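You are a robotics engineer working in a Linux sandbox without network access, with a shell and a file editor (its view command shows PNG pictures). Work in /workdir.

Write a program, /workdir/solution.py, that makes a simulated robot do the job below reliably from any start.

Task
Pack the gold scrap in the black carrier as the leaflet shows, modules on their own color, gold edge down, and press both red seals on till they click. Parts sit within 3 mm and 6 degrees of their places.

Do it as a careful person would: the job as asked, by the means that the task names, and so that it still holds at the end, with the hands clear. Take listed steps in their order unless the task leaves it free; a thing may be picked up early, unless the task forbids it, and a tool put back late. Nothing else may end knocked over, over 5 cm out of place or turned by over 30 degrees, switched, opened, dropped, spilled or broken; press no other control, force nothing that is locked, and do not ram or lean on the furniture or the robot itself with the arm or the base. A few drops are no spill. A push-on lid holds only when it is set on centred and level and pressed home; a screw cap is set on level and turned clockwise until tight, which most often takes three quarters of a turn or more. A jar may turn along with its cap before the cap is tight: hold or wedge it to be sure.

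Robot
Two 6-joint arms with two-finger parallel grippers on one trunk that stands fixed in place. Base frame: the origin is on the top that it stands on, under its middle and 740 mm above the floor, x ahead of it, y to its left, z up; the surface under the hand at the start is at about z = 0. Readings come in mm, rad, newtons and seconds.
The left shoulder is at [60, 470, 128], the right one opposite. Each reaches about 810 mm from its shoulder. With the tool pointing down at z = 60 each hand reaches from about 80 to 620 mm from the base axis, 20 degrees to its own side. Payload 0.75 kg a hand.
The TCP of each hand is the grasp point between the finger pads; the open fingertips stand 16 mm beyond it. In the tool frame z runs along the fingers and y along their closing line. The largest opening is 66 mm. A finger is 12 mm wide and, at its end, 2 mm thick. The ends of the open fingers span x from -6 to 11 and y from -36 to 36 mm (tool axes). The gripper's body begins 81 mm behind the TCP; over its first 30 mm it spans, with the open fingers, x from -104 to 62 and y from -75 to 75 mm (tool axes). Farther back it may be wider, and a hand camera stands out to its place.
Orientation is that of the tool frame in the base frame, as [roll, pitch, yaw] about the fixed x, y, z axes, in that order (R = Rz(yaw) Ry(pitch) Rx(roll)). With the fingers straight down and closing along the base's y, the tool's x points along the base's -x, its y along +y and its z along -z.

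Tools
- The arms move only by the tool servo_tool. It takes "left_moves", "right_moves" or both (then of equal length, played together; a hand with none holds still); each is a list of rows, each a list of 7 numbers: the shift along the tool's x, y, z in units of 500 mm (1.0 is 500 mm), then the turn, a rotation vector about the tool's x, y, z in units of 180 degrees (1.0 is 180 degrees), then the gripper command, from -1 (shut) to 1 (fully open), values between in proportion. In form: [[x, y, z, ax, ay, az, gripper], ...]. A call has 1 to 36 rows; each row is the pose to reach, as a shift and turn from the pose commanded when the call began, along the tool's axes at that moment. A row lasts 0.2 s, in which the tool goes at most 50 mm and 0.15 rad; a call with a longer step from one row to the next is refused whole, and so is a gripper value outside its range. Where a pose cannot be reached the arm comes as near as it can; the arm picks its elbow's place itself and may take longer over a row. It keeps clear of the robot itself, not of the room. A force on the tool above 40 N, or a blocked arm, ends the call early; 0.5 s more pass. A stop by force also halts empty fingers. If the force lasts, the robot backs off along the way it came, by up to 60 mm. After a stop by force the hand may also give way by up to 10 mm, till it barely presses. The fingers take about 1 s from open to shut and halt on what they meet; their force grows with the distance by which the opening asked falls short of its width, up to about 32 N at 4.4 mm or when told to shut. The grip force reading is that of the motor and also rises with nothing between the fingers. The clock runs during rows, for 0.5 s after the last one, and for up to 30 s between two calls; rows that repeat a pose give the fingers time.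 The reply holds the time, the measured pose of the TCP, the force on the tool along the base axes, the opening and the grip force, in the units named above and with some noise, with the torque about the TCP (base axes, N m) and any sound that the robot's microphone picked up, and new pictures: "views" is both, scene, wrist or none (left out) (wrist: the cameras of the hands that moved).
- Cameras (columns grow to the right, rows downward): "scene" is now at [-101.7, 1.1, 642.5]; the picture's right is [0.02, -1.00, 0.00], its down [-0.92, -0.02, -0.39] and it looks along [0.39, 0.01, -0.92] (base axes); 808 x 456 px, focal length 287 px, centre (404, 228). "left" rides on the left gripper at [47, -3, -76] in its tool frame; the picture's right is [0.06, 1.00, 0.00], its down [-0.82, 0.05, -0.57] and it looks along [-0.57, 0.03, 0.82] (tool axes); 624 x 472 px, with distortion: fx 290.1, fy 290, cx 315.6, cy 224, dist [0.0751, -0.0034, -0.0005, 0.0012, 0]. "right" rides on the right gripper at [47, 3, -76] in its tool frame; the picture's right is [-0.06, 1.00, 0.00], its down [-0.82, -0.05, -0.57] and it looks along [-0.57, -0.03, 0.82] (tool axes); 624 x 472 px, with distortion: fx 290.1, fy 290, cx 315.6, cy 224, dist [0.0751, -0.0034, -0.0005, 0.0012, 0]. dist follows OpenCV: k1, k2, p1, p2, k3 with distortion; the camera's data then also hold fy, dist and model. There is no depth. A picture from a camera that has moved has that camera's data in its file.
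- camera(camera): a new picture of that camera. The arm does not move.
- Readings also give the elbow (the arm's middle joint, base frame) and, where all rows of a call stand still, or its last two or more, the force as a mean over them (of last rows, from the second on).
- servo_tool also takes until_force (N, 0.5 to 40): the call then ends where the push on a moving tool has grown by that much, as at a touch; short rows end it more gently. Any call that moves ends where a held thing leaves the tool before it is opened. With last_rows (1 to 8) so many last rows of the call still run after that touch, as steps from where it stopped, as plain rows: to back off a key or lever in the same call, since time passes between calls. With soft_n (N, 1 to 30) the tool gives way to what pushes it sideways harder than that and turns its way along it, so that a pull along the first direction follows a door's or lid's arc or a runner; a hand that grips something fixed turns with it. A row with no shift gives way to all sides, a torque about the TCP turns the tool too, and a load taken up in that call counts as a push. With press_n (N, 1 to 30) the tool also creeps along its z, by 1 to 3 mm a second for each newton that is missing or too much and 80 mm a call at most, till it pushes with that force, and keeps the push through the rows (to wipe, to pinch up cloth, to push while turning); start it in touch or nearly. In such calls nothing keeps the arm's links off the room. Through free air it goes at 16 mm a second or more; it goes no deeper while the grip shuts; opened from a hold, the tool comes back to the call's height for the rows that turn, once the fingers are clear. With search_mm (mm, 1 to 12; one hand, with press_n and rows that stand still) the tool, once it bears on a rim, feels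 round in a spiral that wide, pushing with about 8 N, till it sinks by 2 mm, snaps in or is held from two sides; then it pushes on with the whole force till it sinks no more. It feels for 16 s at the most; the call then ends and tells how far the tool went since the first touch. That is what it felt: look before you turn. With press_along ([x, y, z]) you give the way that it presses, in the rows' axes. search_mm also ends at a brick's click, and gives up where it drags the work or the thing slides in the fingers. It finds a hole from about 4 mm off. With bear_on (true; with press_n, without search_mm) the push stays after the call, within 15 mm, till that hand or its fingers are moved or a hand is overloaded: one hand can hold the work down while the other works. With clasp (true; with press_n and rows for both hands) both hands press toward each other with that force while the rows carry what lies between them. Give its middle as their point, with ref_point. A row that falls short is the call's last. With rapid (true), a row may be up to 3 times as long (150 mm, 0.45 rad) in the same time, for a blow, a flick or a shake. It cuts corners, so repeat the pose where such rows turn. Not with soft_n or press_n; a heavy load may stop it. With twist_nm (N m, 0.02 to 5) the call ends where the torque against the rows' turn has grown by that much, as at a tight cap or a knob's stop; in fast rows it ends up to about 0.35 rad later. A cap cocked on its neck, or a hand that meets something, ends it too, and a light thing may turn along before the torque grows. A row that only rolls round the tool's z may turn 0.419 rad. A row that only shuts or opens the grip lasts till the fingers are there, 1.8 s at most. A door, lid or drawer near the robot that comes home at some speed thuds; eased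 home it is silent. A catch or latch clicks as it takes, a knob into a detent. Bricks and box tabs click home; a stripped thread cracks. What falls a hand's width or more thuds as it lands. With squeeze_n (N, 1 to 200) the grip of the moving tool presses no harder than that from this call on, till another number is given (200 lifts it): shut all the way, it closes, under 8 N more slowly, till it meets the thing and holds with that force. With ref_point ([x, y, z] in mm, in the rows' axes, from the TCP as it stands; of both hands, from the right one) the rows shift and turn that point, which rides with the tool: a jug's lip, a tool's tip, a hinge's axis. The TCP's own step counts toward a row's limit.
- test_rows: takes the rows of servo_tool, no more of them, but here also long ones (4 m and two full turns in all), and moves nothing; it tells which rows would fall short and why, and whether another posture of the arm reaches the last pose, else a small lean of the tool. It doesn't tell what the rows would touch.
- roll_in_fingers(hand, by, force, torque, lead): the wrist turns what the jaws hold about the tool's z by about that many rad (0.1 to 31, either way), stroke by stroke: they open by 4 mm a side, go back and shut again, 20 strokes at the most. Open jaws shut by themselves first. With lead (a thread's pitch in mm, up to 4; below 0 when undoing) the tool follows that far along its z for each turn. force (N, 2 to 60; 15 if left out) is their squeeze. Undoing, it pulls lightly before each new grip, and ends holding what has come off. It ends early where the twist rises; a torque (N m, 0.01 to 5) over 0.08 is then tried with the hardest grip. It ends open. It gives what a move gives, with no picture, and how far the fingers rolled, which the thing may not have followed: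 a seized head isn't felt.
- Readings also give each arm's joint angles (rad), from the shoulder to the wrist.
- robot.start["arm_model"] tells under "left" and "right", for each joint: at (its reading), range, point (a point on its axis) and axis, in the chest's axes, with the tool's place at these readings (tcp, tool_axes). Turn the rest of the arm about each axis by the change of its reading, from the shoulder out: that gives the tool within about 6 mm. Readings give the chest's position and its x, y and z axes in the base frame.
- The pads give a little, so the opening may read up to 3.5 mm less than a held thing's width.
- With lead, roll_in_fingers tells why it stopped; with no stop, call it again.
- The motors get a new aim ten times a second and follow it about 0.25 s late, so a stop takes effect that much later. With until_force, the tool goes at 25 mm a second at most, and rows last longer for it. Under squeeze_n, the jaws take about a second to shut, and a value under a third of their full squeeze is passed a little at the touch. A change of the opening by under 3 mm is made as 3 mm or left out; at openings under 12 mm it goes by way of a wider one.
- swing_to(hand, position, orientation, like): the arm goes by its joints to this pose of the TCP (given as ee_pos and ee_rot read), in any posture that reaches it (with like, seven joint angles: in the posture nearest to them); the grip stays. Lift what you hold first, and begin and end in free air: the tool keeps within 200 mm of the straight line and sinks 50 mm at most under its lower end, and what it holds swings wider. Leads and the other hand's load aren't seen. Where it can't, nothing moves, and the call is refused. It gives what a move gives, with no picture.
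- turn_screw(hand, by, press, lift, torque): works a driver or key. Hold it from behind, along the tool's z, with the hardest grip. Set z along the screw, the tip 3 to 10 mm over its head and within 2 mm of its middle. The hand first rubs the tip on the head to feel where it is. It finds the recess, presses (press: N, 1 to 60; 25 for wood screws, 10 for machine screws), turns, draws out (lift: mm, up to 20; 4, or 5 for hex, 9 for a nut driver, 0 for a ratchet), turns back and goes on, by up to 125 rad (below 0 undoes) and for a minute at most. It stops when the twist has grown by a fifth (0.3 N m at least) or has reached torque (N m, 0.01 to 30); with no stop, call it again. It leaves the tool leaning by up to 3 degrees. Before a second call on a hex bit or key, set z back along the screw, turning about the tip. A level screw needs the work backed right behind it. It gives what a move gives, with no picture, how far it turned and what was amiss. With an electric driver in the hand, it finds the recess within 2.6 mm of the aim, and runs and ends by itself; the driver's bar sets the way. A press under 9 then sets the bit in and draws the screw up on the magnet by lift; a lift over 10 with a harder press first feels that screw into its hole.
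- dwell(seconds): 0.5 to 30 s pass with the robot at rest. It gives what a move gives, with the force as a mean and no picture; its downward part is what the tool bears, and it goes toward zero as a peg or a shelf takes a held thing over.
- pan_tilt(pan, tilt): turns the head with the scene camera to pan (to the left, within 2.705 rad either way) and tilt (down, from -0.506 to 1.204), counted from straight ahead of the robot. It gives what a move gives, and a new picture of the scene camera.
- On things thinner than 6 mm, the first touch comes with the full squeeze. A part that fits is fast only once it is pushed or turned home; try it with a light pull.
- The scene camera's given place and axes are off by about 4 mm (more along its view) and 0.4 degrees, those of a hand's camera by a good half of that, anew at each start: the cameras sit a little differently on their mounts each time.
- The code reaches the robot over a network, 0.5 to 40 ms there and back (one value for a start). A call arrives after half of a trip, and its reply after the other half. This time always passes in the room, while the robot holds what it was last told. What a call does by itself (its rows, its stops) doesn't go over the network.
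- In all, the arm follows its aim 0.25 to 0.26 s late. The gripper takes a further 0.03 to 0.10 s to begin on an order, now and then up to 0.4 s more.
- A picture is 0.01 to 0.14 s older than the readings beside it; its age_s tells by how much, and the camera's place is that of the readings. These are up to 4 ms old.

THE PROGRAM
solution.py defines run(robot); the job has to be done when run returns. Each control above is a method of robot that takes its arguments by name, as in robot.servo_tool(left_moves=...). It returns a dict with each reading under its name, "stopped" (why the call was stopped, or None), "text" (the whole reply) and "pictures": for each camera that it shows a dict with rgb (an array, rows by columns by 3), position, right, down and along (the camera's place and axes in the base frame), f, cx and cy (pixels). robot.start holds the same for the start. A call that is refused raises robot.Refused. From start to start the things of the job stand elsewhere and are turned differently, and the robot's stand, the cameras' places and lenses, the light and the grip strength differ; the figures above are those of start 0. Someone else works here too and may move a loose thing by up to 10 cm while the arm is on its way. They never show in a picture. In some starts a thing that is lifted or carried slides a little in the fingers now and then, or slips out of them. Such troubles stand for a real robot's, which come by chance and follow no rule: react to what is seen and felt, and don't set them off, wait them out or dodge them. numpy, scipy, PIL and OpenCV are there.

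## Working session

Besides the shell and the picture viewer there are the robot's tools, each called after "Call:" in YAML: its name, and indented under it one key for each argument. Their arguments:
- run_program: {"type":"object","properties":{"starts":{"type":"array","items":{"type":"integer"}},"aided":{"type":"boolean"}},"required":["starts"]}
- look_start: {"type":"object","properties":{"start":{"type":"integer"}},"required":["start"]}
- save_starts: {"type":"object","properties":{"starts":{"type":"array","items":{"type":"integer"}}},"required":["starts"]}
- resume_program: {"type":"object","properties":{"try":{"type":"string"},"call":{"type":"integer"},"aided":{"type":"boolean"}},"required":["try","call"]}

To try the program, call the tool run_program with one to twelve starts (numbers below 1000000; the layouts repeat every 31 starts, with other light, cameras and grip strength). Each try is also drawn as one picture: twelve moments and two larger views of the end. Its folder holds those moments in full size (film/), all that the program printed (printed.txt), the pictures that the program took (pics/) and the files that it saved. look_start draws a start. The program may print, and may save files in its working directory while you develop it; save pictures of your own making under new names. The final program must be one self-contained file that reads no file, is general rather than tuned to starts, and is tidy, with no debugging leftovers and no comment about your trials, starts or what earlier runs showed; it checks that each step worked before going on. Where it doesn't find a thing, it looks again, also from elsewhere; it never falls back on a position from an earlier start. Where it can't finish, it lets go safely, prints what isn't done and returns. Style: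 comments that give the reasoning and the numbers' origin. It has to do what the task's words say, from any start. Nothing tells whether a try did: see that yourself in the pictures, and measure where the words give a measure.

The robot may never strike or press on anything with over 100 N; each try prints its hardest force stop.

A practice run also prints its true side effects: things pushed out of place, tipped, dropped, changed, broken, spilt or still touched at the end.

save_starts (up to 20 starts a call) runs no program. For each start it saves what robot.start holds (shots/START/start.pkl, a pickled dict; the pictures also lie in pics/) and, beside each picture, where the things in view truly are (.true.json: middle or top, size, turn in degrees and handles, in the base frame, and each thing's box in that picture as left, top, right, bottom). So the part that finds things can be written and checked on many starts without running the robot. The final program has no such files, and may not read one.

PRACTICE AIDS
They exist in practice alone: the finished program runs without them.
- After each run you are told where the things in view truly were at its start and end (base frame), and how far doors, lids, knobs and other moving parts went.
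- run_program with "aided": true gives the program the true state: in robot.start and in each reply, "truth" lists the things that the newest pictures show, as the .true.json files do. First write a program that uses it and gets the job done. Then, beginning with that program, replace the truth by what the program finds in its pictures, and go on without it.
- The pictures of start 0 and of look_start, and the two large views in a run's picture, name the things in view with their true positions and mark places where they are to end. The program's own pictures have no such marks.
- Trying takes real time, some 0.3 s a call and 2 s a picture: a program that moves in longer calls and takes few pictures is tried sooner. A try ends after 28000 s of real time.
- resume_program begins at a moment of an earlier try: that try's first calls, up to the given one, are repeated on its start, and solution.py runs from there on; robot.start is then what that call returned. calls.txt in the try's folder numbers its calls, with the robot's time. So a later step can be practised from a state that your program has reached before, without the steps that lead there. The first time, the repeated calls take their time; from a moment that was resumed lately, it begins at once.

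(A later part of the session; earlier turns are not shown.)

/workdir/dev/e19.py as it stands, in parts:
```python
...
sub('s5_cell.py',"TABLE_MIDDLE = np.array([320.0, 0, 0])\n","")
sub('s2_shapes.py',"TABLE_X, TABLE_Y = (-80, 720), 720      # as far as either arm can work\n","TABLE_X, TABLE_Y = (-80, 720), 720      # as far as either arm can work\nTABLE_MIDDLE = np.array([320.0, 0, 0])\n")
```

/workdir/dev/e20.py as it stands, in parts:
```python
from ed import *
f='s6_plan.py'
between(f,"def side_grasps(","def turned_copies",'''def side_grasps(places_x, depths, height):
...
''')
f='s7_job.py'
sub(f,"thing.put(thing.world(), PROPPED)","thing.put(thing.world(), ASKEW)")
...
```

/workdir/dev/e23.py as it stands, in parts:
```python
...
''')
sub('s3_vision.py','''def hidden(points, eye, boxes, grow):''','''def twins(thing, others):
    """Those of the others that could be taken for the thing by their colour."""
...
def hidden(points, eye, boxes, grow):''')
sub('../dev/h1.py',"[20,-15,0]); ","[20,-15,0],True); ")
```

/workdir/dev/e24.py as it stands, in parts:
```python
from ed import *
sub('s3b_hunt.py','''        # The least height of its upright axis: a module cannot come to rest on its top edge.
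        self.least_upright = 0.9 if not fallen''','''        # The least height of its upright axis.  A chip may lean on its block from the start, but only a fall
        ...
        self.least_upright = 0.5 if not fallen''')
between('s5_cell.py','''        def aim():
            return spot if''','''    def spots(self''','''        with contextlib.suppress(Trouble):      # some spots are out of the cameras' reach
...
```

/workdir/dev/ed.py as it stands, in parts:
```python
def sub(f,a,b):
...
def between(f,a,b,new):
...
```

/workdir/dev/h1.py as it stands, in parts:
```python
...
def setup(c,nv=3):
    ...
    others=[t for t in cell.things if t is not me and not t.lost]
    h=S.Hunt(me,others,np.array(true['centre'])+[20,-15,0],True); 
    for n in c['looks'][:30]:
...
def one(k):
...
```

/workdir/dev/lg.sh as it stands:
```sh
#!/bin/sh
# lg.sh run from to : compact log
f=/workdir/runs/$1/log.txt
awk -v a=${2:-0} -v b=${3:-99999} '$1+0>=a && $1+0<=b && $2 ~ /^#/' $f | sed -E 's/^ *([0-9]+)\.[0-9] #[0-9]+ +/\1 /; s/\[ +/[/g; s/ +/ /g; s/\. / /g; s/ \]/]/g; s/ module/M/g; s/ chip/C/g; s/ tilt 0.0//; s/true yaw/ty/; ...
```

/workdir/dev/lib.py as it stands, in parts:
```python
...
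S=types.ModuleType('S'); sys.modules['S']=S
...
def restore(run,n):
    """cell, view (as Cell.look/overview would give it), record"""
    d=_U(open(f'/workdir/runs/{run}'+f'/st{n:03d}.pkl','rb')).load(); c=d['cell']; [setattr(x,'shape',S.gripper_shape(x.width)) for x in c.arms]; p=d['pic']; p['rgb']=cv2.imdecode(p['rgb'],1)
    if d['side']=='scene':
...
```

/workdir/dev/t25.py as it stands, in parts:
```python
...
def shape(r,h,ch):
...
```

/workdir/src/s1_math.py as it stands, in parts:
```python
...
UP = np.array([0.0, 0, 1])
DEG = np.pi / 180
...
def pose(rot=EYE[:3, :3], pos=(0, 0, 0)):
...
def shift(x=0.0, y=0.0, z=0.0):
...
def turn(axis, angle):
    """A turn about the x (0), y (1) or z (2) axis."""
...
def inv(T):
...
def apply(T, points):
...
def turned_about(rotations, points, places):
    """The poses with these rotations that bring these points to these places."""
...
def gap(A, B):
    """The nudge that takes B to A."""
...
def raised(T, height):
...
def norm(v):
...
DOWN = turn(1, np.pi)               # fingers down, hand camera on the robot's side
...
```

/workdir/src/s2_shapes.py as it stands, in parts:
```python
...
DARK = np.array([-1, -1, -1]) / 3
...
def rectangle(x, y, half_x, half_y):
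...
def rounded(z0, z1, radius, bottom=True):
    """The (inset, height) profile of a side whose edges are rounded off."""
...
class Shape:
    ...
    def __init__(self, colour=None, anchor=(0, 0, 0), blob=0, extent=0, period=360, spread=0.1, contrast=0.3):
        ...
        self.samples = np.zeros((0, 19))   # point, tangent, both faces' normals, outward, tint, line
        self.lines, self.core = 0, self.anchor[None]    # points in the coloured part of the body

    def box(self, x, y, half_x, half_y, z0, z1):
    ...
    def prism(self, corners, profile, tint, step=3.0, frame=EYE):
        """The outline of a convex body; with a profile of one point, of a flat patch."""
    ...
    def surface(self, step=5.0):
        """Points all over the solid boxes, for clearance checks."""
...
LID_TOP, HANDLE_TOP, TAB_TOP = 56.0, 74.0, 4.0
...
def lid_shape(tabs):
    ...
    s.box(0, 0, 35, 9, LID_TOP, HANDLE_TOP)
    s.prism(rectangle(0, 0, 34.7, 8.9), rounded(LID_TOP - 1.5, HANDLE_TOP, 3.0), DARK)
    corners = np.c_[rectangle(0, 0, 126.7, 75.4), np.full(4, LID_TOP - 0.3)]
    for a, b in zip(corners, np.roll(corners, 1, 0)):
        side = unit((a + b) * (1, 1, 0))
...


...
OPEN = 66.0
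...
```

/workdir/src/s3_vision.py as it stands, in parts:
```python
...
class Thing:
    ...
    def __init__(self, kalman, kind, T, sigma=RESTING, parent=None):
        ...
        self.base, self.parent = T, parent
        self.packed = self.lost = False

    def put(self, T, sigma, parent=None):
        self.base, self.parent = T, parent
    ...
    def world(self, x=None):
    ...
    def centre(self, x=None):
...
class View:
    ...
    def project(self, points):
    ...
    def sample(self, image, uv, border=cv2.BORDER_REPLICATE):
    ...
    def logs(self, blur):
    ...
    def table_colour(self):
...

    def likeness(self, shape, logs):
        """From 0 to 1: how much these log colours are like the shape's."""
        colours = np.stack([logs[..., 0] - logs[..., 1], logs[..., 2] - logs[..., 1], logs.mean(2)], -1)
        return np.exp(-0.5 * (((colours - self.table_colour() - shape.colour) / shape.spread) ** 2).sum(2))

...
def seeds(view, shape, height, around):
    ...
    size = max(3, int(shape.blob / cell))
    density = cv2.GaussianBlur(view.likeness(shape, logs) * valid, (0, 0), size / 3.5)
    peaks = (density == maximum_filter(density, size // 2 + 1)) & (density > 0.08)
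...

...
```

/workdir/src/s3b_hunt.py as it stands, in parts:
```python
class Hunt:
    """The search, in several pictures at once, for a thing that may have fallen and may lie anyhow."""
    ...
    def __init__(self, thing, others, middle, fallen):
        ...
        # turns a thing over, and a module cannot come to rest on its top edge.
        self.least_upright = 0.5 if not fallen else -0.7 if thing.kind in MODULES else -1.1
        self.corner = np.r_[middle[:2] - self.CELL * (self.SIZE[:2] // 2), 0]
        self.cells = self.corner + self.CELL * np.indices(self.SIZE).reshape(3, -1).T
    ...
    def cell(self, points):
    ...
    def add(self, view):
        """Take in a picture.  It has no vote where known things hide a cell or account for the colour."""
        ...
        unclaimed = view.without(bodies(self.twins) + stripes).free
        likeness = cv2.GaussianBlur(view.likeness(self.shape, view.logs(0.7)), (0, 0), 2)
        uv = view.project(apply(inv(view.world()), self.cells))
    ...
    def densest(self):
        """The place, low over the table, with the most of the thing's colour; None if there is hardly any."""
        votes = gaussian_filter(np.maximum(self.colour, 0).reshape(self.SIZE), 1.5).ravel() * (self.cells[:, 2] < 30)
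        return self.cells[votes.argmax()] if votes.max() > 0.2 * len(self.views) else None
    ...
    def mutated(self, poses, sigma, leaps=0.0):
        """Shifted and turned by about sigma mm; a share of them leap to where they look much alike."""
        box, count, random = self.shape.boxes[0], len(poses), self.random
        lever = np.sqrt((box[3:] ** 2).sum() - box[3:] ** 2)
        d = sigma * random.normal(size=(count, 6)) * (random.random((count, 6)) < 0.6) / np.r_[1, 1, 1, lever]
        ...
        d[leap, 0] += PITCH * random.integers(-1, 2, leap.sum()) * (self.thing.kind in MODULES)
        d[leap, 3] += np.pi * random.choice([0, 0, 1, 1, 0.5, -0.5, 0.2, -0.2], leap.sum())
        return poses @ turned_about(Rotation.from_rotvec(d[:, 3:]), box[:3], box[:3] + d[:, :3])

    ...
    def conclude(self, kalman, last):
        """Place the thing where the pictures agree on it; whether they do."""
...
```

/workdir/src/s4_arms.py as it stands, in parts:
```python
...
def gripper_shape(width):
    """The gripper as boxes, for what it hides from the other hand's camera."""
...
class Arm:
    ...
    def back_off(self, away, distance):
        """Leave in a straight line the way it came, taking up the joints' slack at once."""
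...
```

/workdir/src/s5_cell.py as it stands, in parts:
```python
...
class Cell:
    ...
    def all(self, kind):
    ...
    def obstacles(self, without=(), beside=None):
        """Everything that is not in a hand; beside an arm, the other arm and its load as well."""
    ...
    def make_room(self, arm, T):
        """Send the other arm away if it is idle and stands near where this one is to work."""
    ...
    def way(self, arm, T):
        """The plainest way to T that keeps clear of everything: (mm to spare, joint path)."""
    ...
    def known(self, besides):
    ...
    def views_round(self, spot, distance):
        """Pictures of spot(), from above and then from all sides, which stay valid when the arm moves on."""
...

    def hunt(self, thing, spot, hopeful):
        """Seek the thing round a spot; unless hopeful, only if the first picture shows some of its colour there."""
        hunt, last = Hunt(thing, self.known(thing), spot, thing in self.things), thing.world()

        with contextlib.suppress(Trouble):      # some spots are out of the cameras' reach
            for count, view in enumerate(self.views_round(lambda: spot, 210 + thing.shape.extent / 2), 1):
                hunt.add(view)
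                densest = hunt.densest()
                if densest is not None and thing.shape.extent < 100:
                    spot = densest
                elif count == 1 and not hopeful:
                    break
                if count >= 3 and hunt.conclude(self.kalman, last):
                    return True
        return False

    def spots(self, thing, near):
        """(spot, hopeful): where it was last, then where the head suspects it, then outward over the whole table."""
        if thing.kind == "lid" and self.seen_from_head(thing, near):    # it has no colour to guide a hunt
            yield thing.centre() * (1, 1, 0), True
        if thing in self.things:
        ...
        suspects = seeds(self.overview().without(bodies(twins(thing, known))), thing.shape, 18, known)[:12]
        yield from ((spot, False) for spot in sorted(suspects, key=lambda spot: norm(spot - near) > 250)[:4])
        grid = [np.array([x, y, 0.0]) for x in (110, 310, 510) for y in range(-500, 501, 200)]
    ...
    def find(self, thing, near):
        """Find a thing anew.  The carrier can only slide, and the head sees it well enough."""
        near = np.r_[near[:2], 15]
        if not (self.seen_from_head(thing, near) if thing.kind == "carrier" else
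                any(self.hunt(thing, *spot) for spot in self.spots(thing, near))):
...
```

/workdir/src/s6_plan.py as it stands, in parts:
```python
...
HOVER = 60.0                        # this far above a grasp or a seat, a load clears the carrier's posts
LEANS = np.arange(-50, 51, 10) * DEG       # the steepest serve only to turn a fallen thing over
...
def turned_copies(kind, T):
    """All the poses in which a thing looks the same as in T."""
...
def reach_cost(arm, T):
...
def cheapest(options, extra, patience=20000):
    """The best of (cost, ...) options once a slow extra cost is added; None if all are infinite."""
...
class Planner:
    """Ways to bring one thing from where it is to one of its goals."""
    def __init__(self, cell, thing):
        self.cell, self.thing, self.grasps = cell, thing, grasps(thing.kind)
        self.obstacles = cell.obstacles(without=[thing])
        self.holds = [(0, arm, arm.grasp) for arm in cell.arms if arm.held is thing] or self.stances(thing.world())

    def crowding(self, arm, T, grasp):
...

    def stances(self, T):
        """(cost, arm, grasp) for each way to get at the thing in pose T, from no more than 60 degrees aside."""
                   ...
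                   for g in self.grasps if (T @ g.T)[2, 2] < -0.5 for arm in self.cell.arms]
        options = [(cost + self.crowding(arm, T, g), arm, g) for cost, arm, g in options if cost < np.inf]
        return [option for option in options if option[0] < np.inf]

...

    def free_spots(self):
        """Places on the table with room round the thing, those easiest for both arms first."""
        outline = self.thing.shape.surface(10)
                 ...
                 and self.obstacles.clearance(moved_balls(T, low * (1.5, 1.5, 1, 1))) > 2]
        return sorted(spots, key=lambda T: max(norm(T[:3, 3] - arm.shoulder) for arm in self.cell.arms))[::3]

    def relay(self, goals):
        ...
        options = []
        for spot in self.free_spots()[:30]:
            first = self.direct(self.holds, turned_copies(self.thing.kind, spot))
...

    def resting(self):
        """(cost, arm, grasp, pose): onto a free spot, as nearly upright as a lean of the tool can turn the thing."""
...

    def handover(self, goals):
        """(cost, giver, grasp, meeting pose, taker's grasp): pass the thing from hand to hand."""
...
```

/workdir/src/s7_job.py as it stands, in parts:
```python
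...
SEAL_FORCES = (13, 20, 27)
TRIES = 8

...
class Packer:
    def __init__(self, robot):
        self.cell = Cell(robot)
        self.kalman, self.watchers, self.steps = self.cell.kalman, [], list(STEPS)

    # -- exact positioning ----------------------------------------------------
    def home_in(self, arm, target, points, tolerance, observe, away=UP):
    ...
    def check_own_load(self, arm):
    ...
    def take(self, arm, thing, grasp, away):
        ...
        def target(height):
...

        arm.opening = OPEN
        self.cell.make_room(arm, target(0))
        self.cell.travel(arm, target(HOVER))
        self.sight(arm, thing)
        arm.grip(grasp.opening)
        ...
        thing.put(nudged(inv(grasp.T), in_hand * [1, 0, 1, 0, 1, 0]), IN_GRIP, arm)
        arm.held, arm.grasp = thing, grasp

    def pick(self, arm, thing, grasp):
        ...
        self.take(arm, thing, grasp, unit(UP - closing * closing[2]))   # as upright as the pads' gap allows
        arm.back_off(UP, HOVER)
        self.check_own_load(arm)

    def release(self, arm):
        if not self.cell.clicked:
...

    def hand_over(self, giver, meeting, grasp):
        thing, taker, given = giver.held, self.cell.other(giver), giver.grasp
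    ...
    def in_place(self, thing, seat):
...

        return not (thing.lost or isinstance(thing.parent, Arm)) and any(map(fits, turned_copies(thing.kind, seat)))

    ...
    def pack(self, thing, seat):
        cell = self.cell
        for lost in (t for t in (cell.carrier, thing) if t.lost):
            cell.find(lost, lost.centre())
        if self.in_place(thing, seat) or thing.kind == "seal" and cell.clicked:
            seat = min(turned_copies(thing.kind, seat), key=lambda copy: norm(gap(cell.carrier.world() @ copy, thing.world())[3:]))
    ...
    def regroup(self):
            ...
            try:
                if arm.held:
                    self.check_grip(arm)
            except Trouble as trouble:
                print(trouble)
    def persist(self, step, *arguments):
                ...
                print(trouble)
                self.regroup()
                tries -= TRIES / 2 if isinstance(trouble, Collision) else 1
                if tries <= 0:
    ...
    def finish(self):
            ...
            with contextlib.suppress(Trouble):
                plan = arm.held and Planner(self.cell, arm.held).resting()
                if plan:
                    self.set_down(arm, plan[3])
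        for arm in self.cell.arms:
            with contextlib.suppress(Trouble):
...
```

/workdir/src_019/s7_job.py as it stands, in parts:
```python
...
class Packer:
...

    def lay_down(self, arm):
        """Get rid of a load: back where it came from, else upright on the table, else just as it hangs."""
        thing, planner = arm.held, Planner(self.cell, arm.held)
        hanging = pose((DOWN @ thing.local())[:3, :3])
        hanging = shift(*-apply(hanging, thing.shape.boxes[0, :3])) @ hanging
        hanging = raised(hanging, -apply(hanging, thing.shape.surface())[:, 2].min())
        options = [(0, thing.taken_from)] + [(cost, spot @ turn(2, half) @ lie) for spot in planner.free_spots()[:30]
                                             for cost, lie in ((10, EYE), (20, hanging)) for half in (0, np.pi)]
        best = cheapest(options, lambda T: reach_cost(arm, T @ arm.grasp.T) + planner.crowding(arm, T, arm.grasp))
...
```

View /workdir/v/a.png

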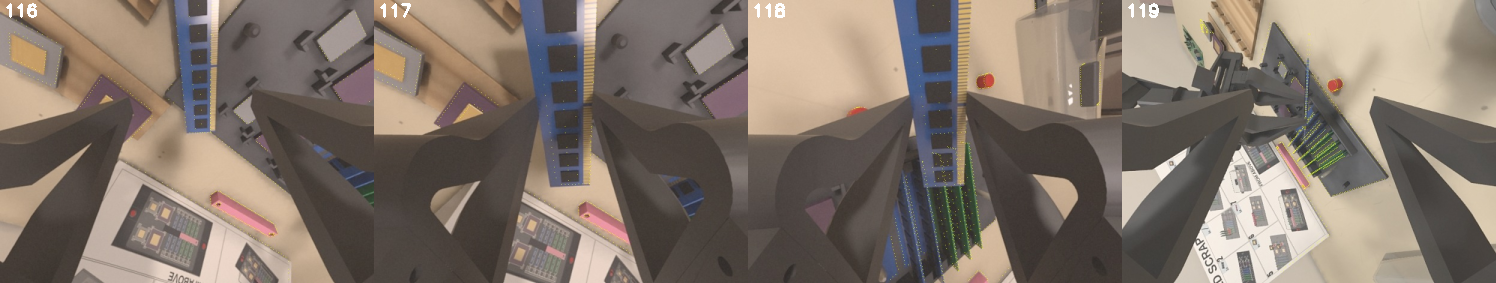

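```bash
cd /workdir; W=170 dev/lg.sh 022_start31 1285 1345 | grep -v "carrier\|look" | head -24; echo; grep -n "DROP lid\|GAVE" runs/022_start38/log.txt runs/022_start33/log.txt runs/022_start48/log.txt | cut -c1-150; for r in 33 38 48; do echo == $r; W=170 dev/lg.sh 022_start$r | awk '/DROP lid/{n++} n==1' | grep -E "lid|scene" | head -14; done
```

```text
1285 DROP seal1 carry 12 [290 74.5 94.8] yaw -78.2 tilt 2.2 0.0
1285 TROUBLE the left arm was stopped: dropped on purpose: left the tool
1285 regroup
1285 TROUBLE the seal has slipped out
1285 PACK seal1 [-152 0 13.2] yaw 0.0
1285 find seal1 [290.13 74.18 103.27]
1285 hunt seal1 [290.13 74.18 15] True
1285 park right
1302 FOUND seal1 v3 3.0/0.71 1.9/0.49 1.2/0.45 2.3/0.63 2.8/0.66 [232.7 134.1 17] yaw 68.3 tilt 180.0 ERR [1.7 -0.9 -0.3] ty -156.0 tilt 180
1302 plan direct 162 None
1302 plan relay 162 None
1302 plan resting 162 37.1
1302 take left seal1 G([0 0 6.] z [-0.64 0 0.77] x [-0.77 0 -0.64]) [0 0 1.]
1317 ok seal1 34/50e2.3s1.4 30/46e2.1s0.7 [233.1 134.6 17] yaw 67.8 tilt 180.0 ERR [2.1 -0.4 -0.3] ty -156.0 tilt 180
1318 grip l 32 -> 31.6 F 0.0
1320 approach l miss [4.05 -0.82 5.93 -3.94 -13.31 2.75] lead [0 -12 -8 0 0 -0.] q2 2.26
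1323 approach l miss [-0.14 0.13 -1.53 -1.47 -0.09 6.28] lead [-3 2 2 -16 -2 16.] q2 2.28
1325 grip l 0 -> 16.8 F 32.9
1327 ok seal1 18/34e2.0s0.1 18/28e2.6s0.8 [231.7 135.1 75.3] yaw 67.0 tilt 179.6 nudge [0.19 0 0.09 0 -0.09 -0] ERR [2.7 0 -0] ty -156.0 tilt 180
1327 set_down left [124.2 27.4 7.8] yaw -120.0 tilt 90.0
1335 ok seal1 22/32e2.8s0.5 22/32e2.8s0.3 [123.1 29.3 66.2] yaw -106.8 tilt 90.7 nudge [0.26 -0.01 -0.37 -0.04 0.61 -0.01] ERR [2.9 1.1 0.1] ty -31.0 tilt 89
1338 approach l miss [0.57 -0.4 -2.74 4.41 0.26 2.37] lead [-3 0 -2 -9 2 11.] q2 2.15
1341 approach l miss [0.38 0.73 1.13 -2.92 0.56 1.43] lead [-3 -8 1 -7 5 9.] q2 2.16
1342 release left

runs/022_start38/log.txt:911:1257.6 #667 DROP lid0 hover 2 [228.4  22.5  44.3] yaw -81.9 tilt 0.3 0.0
runs/022_start38/log.txt:2283:5271.0 #2088 GAVE UP lid0
runs/022_start38/log.txt:2441:5584.8 #2211 GAVE UP seal1
runs/022_start38/log.txt:2480:5634.0 #2238 GAVE UP seal0
runs/022_start33/log.txt:829:1156.1 #614 DROP lid0 carry 17 [318.2  70.9 121.1] yaw 63.7 tilt 11.7 0.0
runs/022_start48/log.txt:704: 850.2 #497 DROP lid0 lift 5 [295.  284.6  60.6] yaw -18.1 tilt 0.4 0.0
== 33
1156 DROP lid0 carry 17 [318.2 70.9 121.1] yaw 63.7 tilt 11.7 0.0
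1156 TROUBLE the lid has slipped out
1156 PACK lid0 [0 0 8.] yaw 0.0
1156 find lid0 [313.75 67.47 148.57]
1162 look 190 scene
1162 ok lid0 66/98e2.1s1.3 41/119e-0.1s0.4 66/98e2.1s1.3 [338.7 59.3 -0] yaw 56.8 ERR [19.7 7.3 -23] ty -130.0 tilt 9
1162 hunt lid0 [338.73 59.28 0] True
1186 NOTYET lid0 v3 -0.8/0.27 -0.3/0.20 -0.2/0.26 -0.2/0.16 [338.7 59.3 -0] yaw 56.8 ERR [19.7 7.3 -23] ty -130.0 tilt 9
1204 NOTYET lid0 v4 -0.3/0.25 -0.0/0.34 -0.6/0.18 -0.2/0.23 [338.7 59.3 -0] yaw 56.8 ERR [19.7 7.3 -23] ty -130.0 tilt 9
1217 NOTYET lid0 v5 -0.9/0.17 -0.5/0.25 -0.8/0.21 -0.8/0.18 [338.7 59.3 -0] yaw 56.8 ERR [19.7 7.3 -23] ty -130.0 tilt 9
1217 hunt lid0 [313.75 67.47 15] True
1239 NOTYET lid0 v3 0.1/0.25 0.2/0.32 -0.3/0.20 -0.1/0.32 [338.7 59.3 -0] yaw 56.8 ERR [19.7 7.3 -23] ty -130.0 tilt 9
1255 NOTYET lid0 v4 -0.4/0.20 -0.6/0.19 -1.3/0.12 -0.8/0.13 [338.7 59.3 -0] yaw 56.8 ERR [19.7 7.3 -23] ty -130.0 tilt 9
1265 NOTYET lid0 v5 -0.9/0.18 -0.7/0.17 -0.8/0.10 -0.5/0.25 [338.7 59.3 -0] yaw 56.8 ERR [19.7 7.3 -23] ty -130.0 tilt 9
== 38
1257 DROP lid0 hover 2 [228.4 22.5 44.3] yaw -81.9 tilt 0.3 0.0
1257 TROUBLE the lid has slipped out
1257 PACK lid0 [0 0 8.] yaw 0.0
1257 find lid0 [228.36 22.42 72.3]
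1269 look 206 scene
1269 ok lid0 55/92e0.2s0.5 28/110e-0.8s0.3 56/86e0.6s0.4 [242.9 36.5 0] yaw -82.2 ERR [11.9 8.5 -25] ty 97.0 tilt 0
1269 hunt lid0 [242.92 36.53 0] True
1294 NOTYET lid0 v3 0.0/0.00 0.0/0.00 -0.2/0.22 -0.5/0.23 [242.9 36.5 0] yaw -82.2 ERR [11.9 8.5 -25] ty 97.0 tilt 0
1302 NOTYET lid0 v4 -0.1/0.04 -0.3/0.07 -0.3/0.15 -0.1/0.09 [242.9 36.5 0] yaw -82.2 ERR [11.9 8.5 -25] ty 97.0 tilt 0
1320 NOTYET lid0 v5 -0.4/0.10 -0.1/0.07 -0.4/0.09 -0.3/0.11 [242.9 36.5 0] yaw -82.2 ERR [11.9 8.5 -25] ty 97.0 tilt 0
1320 hunt lid0 [228.36 22.42 15] True
1352 NOTYET lid0 v3 0.0/0.30 -0.1/0.21 -0.1/0.31 -0.3/0.25 [242.9 36.5 0] yaw -82.2 ERR [11.9 8.5 -25] ty 97.0 tilt 0
1359 NOTYET lid0 v4 -0.6/0.22 -0.6/0.21 -0.6/0.23 -0.6/0.21 [242.9 36.5 0] yaw -82.2 ERR [11.9 8.5 -25] ty 97.0 tilt 0
1377 NOTYET lid0 v5 -0.8/0.28 -0.2/0.30 -0.2/0.28 -0.1/0.04 [242.9 36.5 0] yaw -82.2 ERR [11.9 8.5 -25] ty 97.0 tilt 0
== 48
850 DROP lid0 lift 5 [295 284.6 60.6] yaw -18.1 tilt 0.4 0.0
850 TROUBLE the lid has slipped out
850 PACK lid0 [0 0 8.] yaw 0.0
850 find lid0 [294.81 284.52 88.61]
860 look 163 scene
860 ok lid0 140/144e6.3s0.5 140/144e6.3s0.5 [293 285.3 0] yaw -19.2 ERR [2 1.3 0] ty -19.0 tilt 0
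860 hunt lid0 [293.04 285.31 0] True
876 NOTYET lid0 v3 -0.2/0.24 -0.1/0.22 -0.5/0.16 -0.1/0.15 [293 285.3 0] yaw -19.2 ERR [2 1.3 0] ty -19.0 tilt 0
890 NOTYET lid0 v4 -0.8/0.13 -0.1/0.20 -0.0/0.31 -0.0/0.34 [293 285.3 0] yaw -19.2 ERR [2 1.3 0] ty -19.0 tilt 0
898 NOTYET lid0 v5 -0.5/0.19 -0.4/0.19 -0.8/0.20 -0.1/0.30 [293 285.3 0] yaw -19.2 ERR [2 1.3 0] ty -19.0 tilt 0
898 hunt lid0 [294.81 284.52 15] True
921 NOTYET lid0 v3 -0.5/0.20 -0.2/0.22 0.2/0.32 -0.0/0.26 [293 285.3 0] yaw -19.2 ERR [2 1.3 0] ty -19.0 tilt 0
929 NOTYET lid0 v4 -0.5/0.25 -0.6/0.22 -0.8/0.18 -0.7/0.20 [293 285.3 0] yaw -19.2 ERR [2 1.3 0] ty -19.0 tilt 0
946 FOUND lid0 v5 -0.5/0.21 -0.8/0.15 3.9/0.79 -0.5/0.21 4.1/0.79 [294.6 284.3 0] yaw -19.4 ERR [3.6 0.3 0] ty -19.0 tilt 0
```

```bash
cd /workdir/dev; python3 ov.py 022_start38 207 208 209 022_start33:191 022_start33:192 022_start33:193 k=0.6 c=3; sed -i 's/for n in c\[.looks.\]\[:6\]/for n in c["looks"][:6]/' idx.py; OMP_NUM_THREADS=1 python3 idx.py c22.pkl 022 | grep -v "small c  "
```

```text
0 start31 green m carry 46 3 [((369, -129, 15), 89)]
1 start31 blue mo lift 66 3 [((283, -305, 23), 0)]
2 start31 blue mo carry 112 4 [((354, -241, 10), 90)]
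3 start31 large c lift 143 3 [((428, -416, 20), 0)]
4 start31 small c lift 157 3 [((427, -338, 20), 0)]
5 start31 seal carry 206 3 [((231, 135, 9), 180)]
6 start33 green m lift 18 3 [((286, -331, 23), 0)]
7 start33 green m carry 35 3 [((378, -124, 10), 90)]
8 start33 blue mo carry 68 3 [((300, -142, 21), 90)]
9 start33 blue mo lift 88 3 [((284, -383, 23), 0)]
10 start33 blue mo hover 119 3 [((265, -66, 34), 10)]
11 start33 small c carry 157 3 [((326, -216, 12), 0)]
12 start33 lid carry 191 110 [((319, 52, 60), 9)]
13 start38 green m carry 18 3 [((223, -172, 10), 98)]
14 start38 blue mo lift 70 3 [((279, -205, 23), 0)]
15 start38 blue mo carry 87 3 [((236, -10, 33), 50)]
16 start38 blue mo hover 109 3 [((251, 17, 34), 10)]
17 start38 large c carry 133 3 [((401, -91, 4), 0)]
18 start38 large c carry 148 3 [((392, -184, 12), 18)]
19 start38 lid  194 8 [((427, 320, 37), 0)]
20 start38 lid hover 207 425 [((231, 28, 62), 0)]
21 start38 seal  648 3 [((347, -30, 9), 0)]
22 start38 seal  652 4 [((347, -30, 9), 0)]
23 start38 seal hover 660 4 [((261, -134, 17), 87)]
24 start38 seal  665 4 [((261, -134, 17), 87)]
25 start38 seal  670 4 [((261, -134, 17), 87)]
26 start38 seal  675 4 [((261, -134, 17), 87)]
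27 start45 carrier  None 0 []
28 start45 green m  35 3 [((277, -207, 23), 0)]
29 start45 green m carry 39 3 [((293, -126, 13), 90)]
30 start45 green m lift 61 3 [((285, -259, 23), 0)]
31 start45 blue mo  104 3 [((285, -285, 23), 0)]
32 start45 blue mo carry 108 3 [((302, -61, 13), 89)]
33 start45 large c carry 129 3 [((340, -59, 4), 0)]
34 start45 bar hover 177 3 [((209, 93, 46), 90)]
35 start45 seal hover 221 4 [((198, -110, 23), 0)]
36 start48 green m carry 46 3 [((326, -321, 21), 90)]
37 start48 blue mo carry 79 3 [((289, -330, 22), 90)]
38 start48 lid lift 164 10 [((291, 284, 37), 0)]
```

View /workdir/v/a.png

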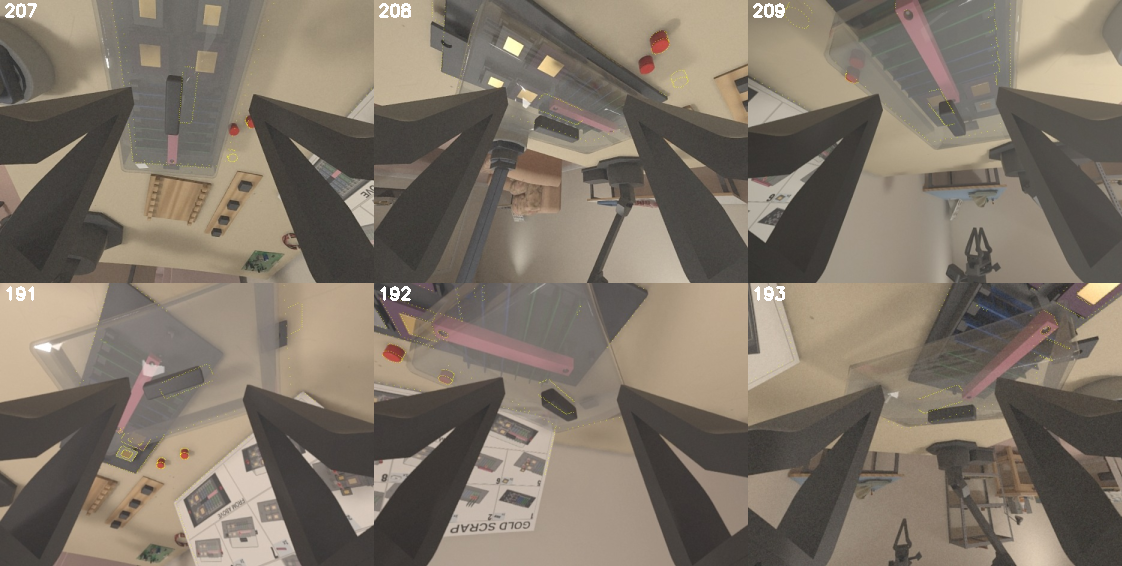

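```bash
cd /workdir/dev; cat > t28.py <<'EOF'
from lib import *
for run,ns in (('022_start38',[207,208,209,210,211]),('022_start33',[191,192,193,194,195]),('022_start48',[164,165,166,167,168])):
    for n in ns:
        c,v,d=restore(run,n); tr=d['truth']; tr=tr if isinstance(tr,list) else tr['things']
        o=[o for o in tr if o['name']=='carrier lid']
        if not o: continue
        P=np.array(o[0]['centre'])+[0,0,28]; u=v.project(S.apply(S.inv(v.world()),P)); l=v.sample(v.logs(1.5),u[None])[0]
        print(run,n,u.round(),int(v.sample(v.free,u[None])[0]),np.array([l[0]-l[1],l[2]-l[1],l.mean()])-v.table_colour())
EOF
OMP_NUM_THREADS=1 python3 t28.py
```

```text
022_start38 207 [293. 182.] 1 [-0.11  0.23 -0.78]
022_start38 208 [310. 217.] 1 [-0.08  0.18 -1.15]
022_start38 209 [337. 201.] 1 [-0.11  0.22 -0.65]
022_start38 210 [336. 222.] 1 [-0.08  0.17 -0.92]
022_start38 211 [293. 215.] 1 [-0.09  0.2  -0.91]
022_start33 191 [280. 171.] 1 [-0.11  0.22 -0.62]
022_start33 192 [306. 204.] 1 [-0.1   0.21 -1.01]
022_start33 193 [344. 219.] 1 [-0.11  0.18 -1.11]
022_start33 194 [292. 225.] 1 [-0.09  0.18 -0.59]
022_start33 195 [284. 213.] 1 [-0.07  0.2  -0.98]
022_start48 164 [304. 150.] 1 [-0.1   0.21 -0.73]
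022_start48 165 [311. 191.] 1 [-0.09  0.18 -0.82]
022_start48 166 [305. 198.] 1 [-0.09  0.17 -1.14]
022_start48 167 [310. 188.] 1 [-0.1   0.19 -0.91]
022_start48 168 [308. 197.] 1 [-0.09  0.18 -1.04]
```

```bash
cd /workdir/dev; cat > e25.py <<'EOF'
from ed import *
sub('s2_shapes.py','''        self.lines, self.core = 0, self.anchor[None]    # points in the coloured part of the body
''','''        self.core, self.core_colour = self.anchor[None], colour     # points in its most telling part
        self.lines = 0
''')
sub('s2_shapes.py','''    s.prism(rectangle(0, 0, 34.7, 8.9), rounded(LID_TOP - 1.5, HANDLE_TOP, 3.0), DARK)
''','''    s.prism(rectangle(0, 0, 34.7, 8.9), rounded(LID_TOP - 1.5, HANDLE_TOP, 3.0), DARK)
    s.core, s.core_colour = np.linspace((-30, 0, 65), (30, 0, 65), 5), (-0.10, 0.20, -0.9)
''')
sub('s3_vision.py','''    def likeness(self, shape, logs):
        """From 0 to 1: how much these log colours are like the shape's."""''','''    def likeness(self, logs, colour, spread):
        """From 0 to 1: how much these log colours are like the given one."""''')
sub('s3_vision.py','- shape.colour) / shape.spread)','- colour) / spread)')
sub('s3_vision.py','view.likeness(shape, logs)','view.likeness(logs, shape.colour, shape.spread)')
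sub('s3b_hunt.py','view.likeness(self.shape, view.logs(0.7))','view.likeness(view.logs(0.7), self.shape.core_colour, self.shape.spread)')
sub('s3b_hunt.py','''0.5 if not fallen else -0.7''','''0.8 if thing.kind == "lid" else 0.5 if not fallen else -0.7''')
sub('s3b_hunt.py','''(self.SIZE[:2] // 2), 0]''','''(self.SIZE[:2] // 2), max(0, middle[2] - 25)]''')
sub('s3b_hunt.py','''(self.cells[:, 2] < 30)''','''(self.cells[:, 2] < self.corner[2] + 30)''')
sub('s3b_hunt.py','''        d[leap, 3] += np.pi * random.choice([0, 0, 1, 1, 0.5, -0.5, 0.2, -0.2], leap.sum())
        return poses @ turned_about(Rotation.from_rotvec(d[:, 3:]), box[:3], box[:3] + d[:, :3])''',
'''        d[leap, 3] += np.pi * random.choice([0, 0, 1, 1, 0.5, -0.5, 0.2, -0.2], leap.sum())
        return poses @ turned_about(Rotation.from_rotvec(d[:, 3:]), box[:3], box[:3] + d[:, :3])''')
sub('s3b_hunt.py','''        box, count, random = self.shape.boxes[0], len(poses), self.random
''','''        box, count, random = self.shape.boxes[int(self.thing.kind == "lid")], len(poses), self.random  # the lid: its handle
''')
between('s5_cell.py','''    def hunt(self''','''    def spots(self''','''    def hunt(self, thing, spot, hopeful):
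        """Seek the thing round a spot; unless hopeful, only if the first picture shows some of its colour there."""
        middle = spot = np.r_[spot[:2], max(15, thing.shape.core[:, 2].mean())]
        hunt, last = Hunt(thing, self.known(thing), middle, thing in self.things), thing.world()
        with contextlib.suppress(Trouble):      # some spots are out of the cameras' reach
            for count, view in enumerate(self.views_round(lambda: spot, 210 + thing.shape.extent / 2), 1):
                hunt.add(view)
                densest = hunt.densest()
                if densest is None and count == 1 and not hopeful:
                    break
                if densest is not None and thing.kind != "lid":     # the carrier is as black as the lid's handle
                    spot = densest
                if count >= 3 and hunt.conclude(self.kalman, last):
                    # At the edge of the pictures or of the grid, a thing is easily taken the wrong way round.
                    return norm((thing.centre() - middle)[:2]) < 100 or self.hunt(thing, thing.centre(), True)
        return False

''')
sub('s5_cell.py','''    # it has no colour to guide a hunt
            yield thing.centre() * (1, 1, 0), True''','''
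            yield thing.centre(), True''')
sub('s5_cell.py','''        near = np.r_[near[:2], 15]
        if not (self.seen''','''        if not (self.seen''')
sub('s5_cell.py','norm(spot - near) > 250','norm((spot - near)[:2]) > 250')
sub('../dev/h1.py',"np.array(true['centre'])+[20,-15,0]","np.r_[np.array(true['centre'][:2])+[20,-15],max(15,me.shape.core[:,2].mean())]")
EOF
python3 e25.py; OMP_NUM_THREADS=1 python3 h2.py c22.pkl 12 19 20 38; OMP_NUM_THREADS=1 python3 h2.py c22.pkl 12 19 20 38 n=5
```

```text
ok  12 lid v3 [3. 1. 2.] t10/9 | *4.2/0.81 *4.2/0.82 *4.2/0.81 *4.2/0.82 8s
ok  19 lid v3 [-4.  3. -0.] t0/0 | *3.1/0.73 *3.6/0.78 *3.0/0.67 *3.3/0.75 8s
ok  20 lid v3 [-3.  3.  1.] t0/0 | *2.6/0.76 *2.5/0.78 *1.7/0.64 *2.5/0.78 8s
ok  38 lid v3 [4. 1. 0.] t0/0 | *2.5/0.69 *2.5/0.69 *3.0/0.74 *2.6/0.72 8s
ok  12 lid v5 [2. 2. 1.] t10/9 | *3.5/0.77 *3.5/0.77 *3.5/0.77 *3.5/0.77 14s
ok  19 lid v5 [-4.  2.  0.] t0/0 | *3.5/0.76 *3.8/0.80 *3.8/0.80 *3.8/0.80 13s
ok  20 lid v5 [-3.  3.  0.] t0/0 | *2.0/0.73 *2.1/0.72 *2.0/0.73 *1.8/0.66 13s
ok  38 lid v5 [4. 0. 0.] t0/0 | *3.4/0.79 *3.4/0.79 *3.4/0.79 *3.4/0.79 12s
```

```bash
cd /workdir; W=200 dev/lg.sh 022_start38 5271 5585 | grep -E "seal|look" | grep -v "PACK\|find\|hunt" | head -40; W=200 dev/lg.sh 022_start31 1342 1392 | grep -v carrier | head -16
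```

```text
5271 look 646 right
5279 take right seal1 G([0 0 8.] z [0 0 -1.] x [-1 0 -0.]) [0 0 1.]
5284 look 647 right
5284 FAIL seal1 0/43e-1.5s0.0 0/43e-1.5s0.0 [364.2 -88.3 -0] yaw -0.1 ERR [17.2 -58.3 -0.7] ty -138.0 tilt 0
5284 TROUBLE the seal is not where it was
5286 look 648 right
5294 look 649 right
5309 look 650 left
5309 FOUND seal1 v3 1.9/0.54 1.4/0.48 2.0/0.56 1.7/0.52 2.0/0.53 [342.5 -24.3 -0.3] yaw 93.9 tilt 19.3 ERR [-5.7 3.2 -1.5] ty -138.0 tilt 0
5309 take right seal1 G([0 0 9.] z [-0.24 0.24 -0.94] x [-0.66 0.66 0.34]) [0.08 -0.07 0.99]
5327 look 651 right
5327 FAIL seal1 0/0e0.0s0.0 0/0e0.0s0.0 [342.5 -24.3 -0.3] yaw 93.9 tilt 19.3 ERR [-5.7 3.2 -1.5] ty -138.0 tilt 0
5327 TROUBLE the seal is not where it was
5329 look 652 right
5334 look 653 right
5344 look 654 right
5344 NOTYET seal1 v3 0.7/0.38 1.3/0.48 0.7/0.37 0.4/0.33 [342.5 -24.3 -0.3] yaw 93.9 tilt 19.3 ERR [-5.7 3.2 -1.5] ty -138.0 tilt 0
5363 look 655 left
5363 FOUND seal1 v4 1.5/0.53 1.6/0.56 0.2/0.31 -0.2/0.27 1.7/0.59 [342.5 -27.6 -0.1] yaw 89.0 ERR [-4.5 2.4 -0.8] ty -138.0 tilt 0
5363 take right seal1 G([0 0 8.] z [0 0 -1.] x [0 -1 -0.]) [0 0 1.]
5386 look 656 right
5386 ok seal1 17/23e1.2s0.9 19/25e2.0s0.4 [343.3 -28.3 -0] yaw 89.1 ERR [-3.7 1.7 -0.7] ty -138.0 tilt 0
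5405 take right seal1 G([0 0 8.] z [0 0 -1.] x [0 -1 -0.]) [0 0 1.]
5407 look 657 right
5407 ok seal1 25/30e1.3s1.1 24/29e1.3s0.4 [343.2 -29 -0] yaw 90.6 ERR [-3.8 2 -0.7] ty -137.0 tilt 0
5418 look 658 right
5418 ok seal1 20/20e3.0s1.3 20/20e3.0s0.3 [342.5 -32.7 54] yaw 90.8 tilt 2.6 nudge [-0.7 -0.02 -1 0.02 -2.19 0] ERR [-3.1 1.4 1.3] ty -137.0 tilt 1
5429 look 659 right
5429 ok seal1 12/20e2.0s1.0 12/16e2.5s1.7 [254.6 -129 71.9] yaw -171.5 tilt 0.3 nudge [-0.69 -0.04 -0.79 0.07 -2.74 0] ERR [-3.4 3.1 1.2] ty -39.0 tilt 2
5434 DROP seal1 hover 8 [243.5 -129.7 36] yaw -172.8 tilt 0.2 0.0
5436 TROUBLE the seal has slipped out
5437 look 660 right
5444 look 661 right
5452 look 662 right
5452 FOUND seal1 v3 1.3/0.47 1.5/0.60 1.5/0.50 0.2/0.28 1.7/0.54 [248.7 -133.4 17.1] yaw -171.9 tilt 89.9 ERR [-4.1 2 0.1] ty -76.0 tilt 87
5452 verify seal1 [-152 0 13.2] yaw 90.0 []
5461 look 663 right
5461 ok seal1 17/31e0.9s6.1 [250 -132.1 10.7] yaw -171.9 tilt 22.6 ERR [-7.8 1.6 1.3] ty -76.0 tilt 87
5461 press_home seal1
5472 look 664 right
1342 release left
1344 grip l 32 -> 31.8 F 0.0
1347 grip l 66 -> 65.8 F 0.1
1347 look 212 left
1347 ok seal1 23/24e2.6s0.6 23/24e2.6s0.6 [126.4 27.6 7.9] yaw 58.6 tilt 90.0 ERR [3.2 1.4 -1.1] ty -37.0 tilt 87
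1347 plan direct 4 None
1347 plan relay 4 None
1347 plan resting 4 35.1
1347 take left seal1 G([0 0 6.] z [-0.77 0 0.64] x [-0.64 0 -0.77]) [0 0 1.]
1349 look 213 left
1349 ok seal1 52/55e3.8s1.3 52/55e3.8s0.8 [125.8 26.5 7.8] yaw 49.1 tilt 90.0 ERR [2.6 0.3 -1.2] ty -37.0 tilt 87
1351 grip l 32 -> 31.8 F 0.2
1353 approach l miss [-4.2 -0.99 -1.14 2.19 1.48 -9.63] lead [-4 -5 -1 -5 4 7.] q2 2.07
1356 approach l miss [3.08 3.49 0.18 1.58 0.04 3.85] lead [5 -9 1 -5 4 8.] q2 2.08
1359 approach l miss [1.74 -0.29 0.57 -2.8 -0.17 5.72] lead [-1 -6 -4 -6 2 5.] q2 2.07
1362 approach l miss [-0.12 -0.43 1.49 -2.25 1.31 -0.67] lead [-3 -5 -4 -3 3 4.] q2 2.07
```

```bash
cd /workdir/dev; grep -n "lru_cache" -A1 ../src_019/s6_plan.py | head -4; cat > e26.py <<'EOF'
from ed import *
sub('s3_vision.py','''        self.packed = self.lost = False
''','''        self.packed = self.lost = False
        self.shunned = []       # (arm, tool pose) of the attempts to take it that have failed
''')
sub('s6_plan.py','''        options = [(cost + self.crowding(arm, T, g), arm, g) for cost, arm, g in options if cost < np.inf]
''','''        options = [(cost + self.crowding(arm, T, g) + self.distrust(arm, T @ g.T), arm, g)
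                   for cost, arm, g in options if cost < np.inf]
''')
sub('s6_plan.py','''    def stances(self, T):''','''    def distrust(self, arm, T):
        """What has failed is apt to fail again, and so is anything within some 40 mm and 35 degrees of it."""
        return sum(5 * np.exp(-((gap(T, P) / np.repeat([40, 0.6], 3)) ** 2).sum())
                   for other, P in self.thing.shunned if other is arm)

    def stances(self, T):''')
between('s6_plan.py','''    def resting(self):''','''    def handover(self''','''    def laid(self, grasp, lean):
        """(cost, pose) of the thing on the table under a tool that leans so: upright and low is best."""
        middle = self.thing.shape.boxes[0, :3]
        T = pose((DOWN @ turn(1, lean) @ inv(grasp.T))[:3, :3])
        T = shift(*-apply(T, middle)) @ T
        T = raised(T, -apply(T, self.surface)[:, 2].min())
        return 20 * np.arccos(np.clip(T[2, 2], -1, 1)) + apply(T, middle)[2] / 3, T

    def resting(self):
        """(cost, arm, grasp, pose): onto a free spot, so that leaning the tool now and next time sets it upright."""
        # A long thing must lie along its spot; the others may face any way.
        headings = np.arange(0, 360, 180 if self.thing.shape.period > 90 else 30) * DEG
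        spots = [spot @ turn(2, heading) for spot in self.free_spots()[:36:3] for heading in headings]

        @functools.lru_cache(None)
        def promise(grasp):
            return min(self.laid(grasp, lean)[0] for lean in LEANS)

        def placings(cost, arm, grasp, T):
            options = [(cost + reach_cost(arm, spot @ T @ grasp.T), arm, grasp, spot @ T) for spot in spots]
            options = [(cost + self.crowding(arm, P, grasp), arm, grasp, P) for cost, *_, P in options if cost < np.inf]
            return sorted((option for option in options if option[0] < np.inf), key=lambda option: option[0])[:60:6]

        def onward(arm, grasp, T):
            return min((cost + promise(g) for cost, _, g in self.stances(T)), default=200)

        ways = [(cost + extra, arm, grasp, T) for cost, arm, grasp in self.holds
                for extra, T in (self.laid(grasp, lean) for lean in LEANS)]
        ways = (placings(*way) for way in sorted(ways, key=lambda way: way[0])[:200])
        return cheapest(sum(itertools.islice(filter(None, ways), 4), []), onward)

''')
sub('s6_plan.py','''        self.obstacles = cell.obstacles(without=[thing])
''','''        self.obstacles, self.surface = cell.obstacles(without=[thing]), thing.shape.surface(20)
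''')
sub('s7_job.py','''        arm.opening = OPEN
        self.cell.make_room(arm, target(0))
''','''        arm.opening = OPEN
        thing.shunned.append((arm, target(0)))
        self.cell.make_room(arm, target(0))
''')
sub('s7_job.py','''        arm.held, arm.grasp = thing, grasp
''','''        arm.held, arm.grasp = thing, copy.copy(grasp)
        thing.shunned.pop()
''')
sub('s7_job.py','''        arm.back_off(UP, HOVER)
        self.check_own_load(arm)

    def release''','''        self.setbacks = 0
        arm.back_off(UP, HOVER)
        self.check_own_load(arm)

    def release''')
sub('s7_job.py','''self.cell.kalman, [], list(STEPS)
''','''self.cell.kalman, [], list(STEPS)
        self.setbacks = 0       # troubles since the last pick
''')
sub('s7_job.py','''    def hand_over(self''','''    def lay_down(self, arm):
        """Leave the load on the table, however it may lie then."""
        thing, plan = arm.held, Planner(self.cell, arm.held).resting()
        if plan:
            self.set_down(arm, plan[3])
            thing.lost = True

    def hand_over(self''')
sub('s7_job.py','''        cell = self.cell
        for lost in (t for t in''','''        cell = self.cell
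        if isinstance(thing.parent, Arm) and self.setbacks >= 3:    # it may not sit in the fingers as it seems to
            self.lay_down(thing.parent)
        for lost in (t for t in''')
sub('s7_job.py','''                plan = arm.held and Planner(self.cell, arm.held).resting()
                if plan:
                    self.set_down(arm, plan[3])
''','''                if arm.held:
                    self.lay_down(arm)
''')
sub('s7_job.py','''                self.regroup()
''','''                self.setbacks += 1
                self.regroup()
''')
sub('s7_job.py','TRIES = 8','TRIES = 12')
sub('s7_job.py','''        return not (thing.lost or isinstance(thing.parent, Arm)) and any(map(fits, turned_copies(thing.kind, seat)))''',
'''        standing = not (thing.lost or isinstance(thing.parent, Arm)) and thing.world()[2, 2] > 0.9
        return standing and any(map(fits, turned_copies(thing.kind, seat)))''')
sub('../dev/lib.py',"[setattr(x,'shape',S.gripper_shape(x.width)) for x in c.arms];","[setattr(x,'shape',S.gripper_shape(x.width)) for x in c.arms]; [t.__dict__.setdefault('shunned',[]) for t in c.things];")
EOF
python3 e26.py; OMP_NUM_THREADS=1 python3 h2.py c22.pkl 5 23 34 plan=1;  OMP_NUM_THREADS=1 python3 h2.py c19.pkl 23 38 60 66 42 plan=1
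```

```text
132:    @functools.lru_cache(None)
133-    def meeting(self, giver, give, take):
ok  5 seal v2 [ 2. -1. -0.] t180/180 | *3.1/0.66 *3.1/0.66 *3.0/0.66 1.7/0.47 6s holds 162 min 0 rest 74 tilt 80 5s
ok  23 seal v3 [-4.  2.  0.] t90/87 | 0.8/0.43 0.1/0.24 1.5/0.48 *1.5/0.58 8s holds 15 min 3 direct 3 0s
ok  34 bar v3 [-2.  1. -0.] t90/90 | *3.3/0.90 *3.3/0.90 *3.3/0.90 *3.5/0.88 15s holds 56 min 1 rest 70 tilt 90 3s
ok  23 small c v3 [-1.  0.  1.] t180/180 | *1.7/0.52 *1.2/0.48 *1.6/0.48 *2.0/0.53 10s holds 62 min 2 rest 46 tilt 90 3s
ok  38 large c v3 [ 1. -1. -0.] t175/175 | *1.5/0.63 *1.5/0.63 *1.5/0.63 *1.4/0.63 14s holds 42 min 2 rest 47 tilt 80 3s
ok  60 seal v2 [-0. -1.  1.] t180/180 | *2.8/0.63 *2.8/0.65 *3.1/0.67 2.0/0.53 6s holds 44 min 1 rest 44 tilt 90 3s
ok  66 seal v3 [-2. -1. -1.] t90/90 | *2.6/0.70 *2.7/0.71 1.6/0.53 1.2/0.53 8s holds 8 min 3 rest 42 tilt 80 2s
ok  42 seal v2 [ 3. -1. -1.] t90/90 | *2.1/0.69 *2.4/0.67 1.2/0.45 1.2/0.50 5s holds 10 min 3 direct 4 0s
```

```bash
cd /workdir/dev; cat > e27.py <<'EOF'
from ed import *
sub('s6_plan.py','''    def free_spots(self):
        """Places on the table with room round the thing, those easiest for both arms first."""''','''    def free_spots(self, apart):
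        """Places on the table, so far apart, with room round the thing; those easiest for both arms first."""''')
sub('s6_plan.py','''        return sorted(spots, key=lambda T: max(norm(T[:3, 3] - arm.shoulder) for arm in self.cell.arms))[::3]
''','''        chosen = []
        for T in sorted(spots, key=lambda T: max(norm(T[:3, 3] - arm.shoulder) for arm in self.cell.arms)):
            if all(norm(T[:3, 3] - P[:3, 3]) > apart or T[0, 0] != P[0, 0] and self.thing.shape.period > 90 for P in chosen):
                chosen.append(T)
        return chosen
''')
sub('s6_plan.py','self.free_spots()[:30]','self.free_spots(25)[:30]')
sub('s6_plan.py','self.free_spots()[:36:3]','self.free_spots(70)[:12]')
EOF
python3 e27.py; OMP_NUM_THREADS=1 python3 h2.py c22.pkl 5 34 plan=1;  OMP_NUM_THREADS=1 python3 h2.py c19.pkl 23 38 60 66  plan=1; OMP_NUM_THREADS=1 python3 t3.py 1 2 3 6 28 29
```

```text
ok  5 seal v2 [ 2. -1. -0.] t180/180 | *3.1/0.66 *3.1/0.66 *3.0/0.66 1.7/0.47 6s holds 162 min 0 rest 74 tilt 80 4s
ok  34 bar v3 [-2.  1. -0.] t90/90 | *3.3/0.90 *3.3/0.90 *3.3/0.90 *3.5/0.88 14s holds 56 min 1 rest 70 tilt 90 3s
ok  23 small c v3 [-1.  0.  1.] t180/180 | *1.7/0.52 *1.2/0.48 *1.6/0.48 *2.0/0.53 10s holds 62 min 2 rest 46 tilt 90 3s
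ok  38 large c v3 [ 1. -1. -0.] t175/175 | *1.5/0.63 *1.5/0.63 *1.5/0.63 *1.4/0.63 14s holds 42 min 2 rest 47 tilt 80 4s
ok  60 seal v2 [-0. -1.  1.] t180/180 | *2.8/0.63 *2.8/0.65 *3.1/0.67 2.0/0.53 6s holds 44 min 1 rest 44 tilt 90 3s
ok  66 seal v3 [-2. -1. -1.] t90/90 | *2.6/0.70 *2.7/0.71 1.6/0.53 1.2/0.53 8s holds 8 min 3 rest 42 tilt 80 3s
 1 | r1/-20 r2/-20 r2/-20 | r2/-20 r2/-20 l1/-0 | l1/20 r2/-20 | l3/30 -H4 | l0/-0 | l0/-0 | l0/-10 l0/-10 13s
 2 | r1/-0 r0/-0 r0/-0 | r1/-0 r0/-0 r0/-0 | r0/-0 r0/-0 | r0/-0 r0/-0 | l1/10 | l1/20 | l46/-40H0 r0/10 13s
 3 | r3/-20 r2/-10 r1/-0 | r0/-0 r0/-0 r0/-0 | r0/-0 r0/-0 | r0/-0 r0/-0 | l0/-0 | l0/10 | l2/-30 -H0 13s
 6 | -H2 l8/-30H3 l3/-20 | r3/-30 r3/-20 l1/-0 | l1/20 l9/40H4 | l3/30 r15/-40H4 | l0/-0 | l0/-0 | l0/-10 -H1 33s
28 | r1/-20 r1/-10 r1/-0 | r0/-0 r0/-0 r0/-0 | r0/-0 r0/-0 | r0/-0 r0/-0 | l0/10 | l1/10 | -H0 r3/40 11s
29 | -H2 r9/-40H3 r5/-30 | r2/-20 r1/-10 r1/-0 | r0/-0 r0/-0 | r0/-0 r0/-0 | r1/20 | l0/-0 | -H0 r0/-10 20s
```

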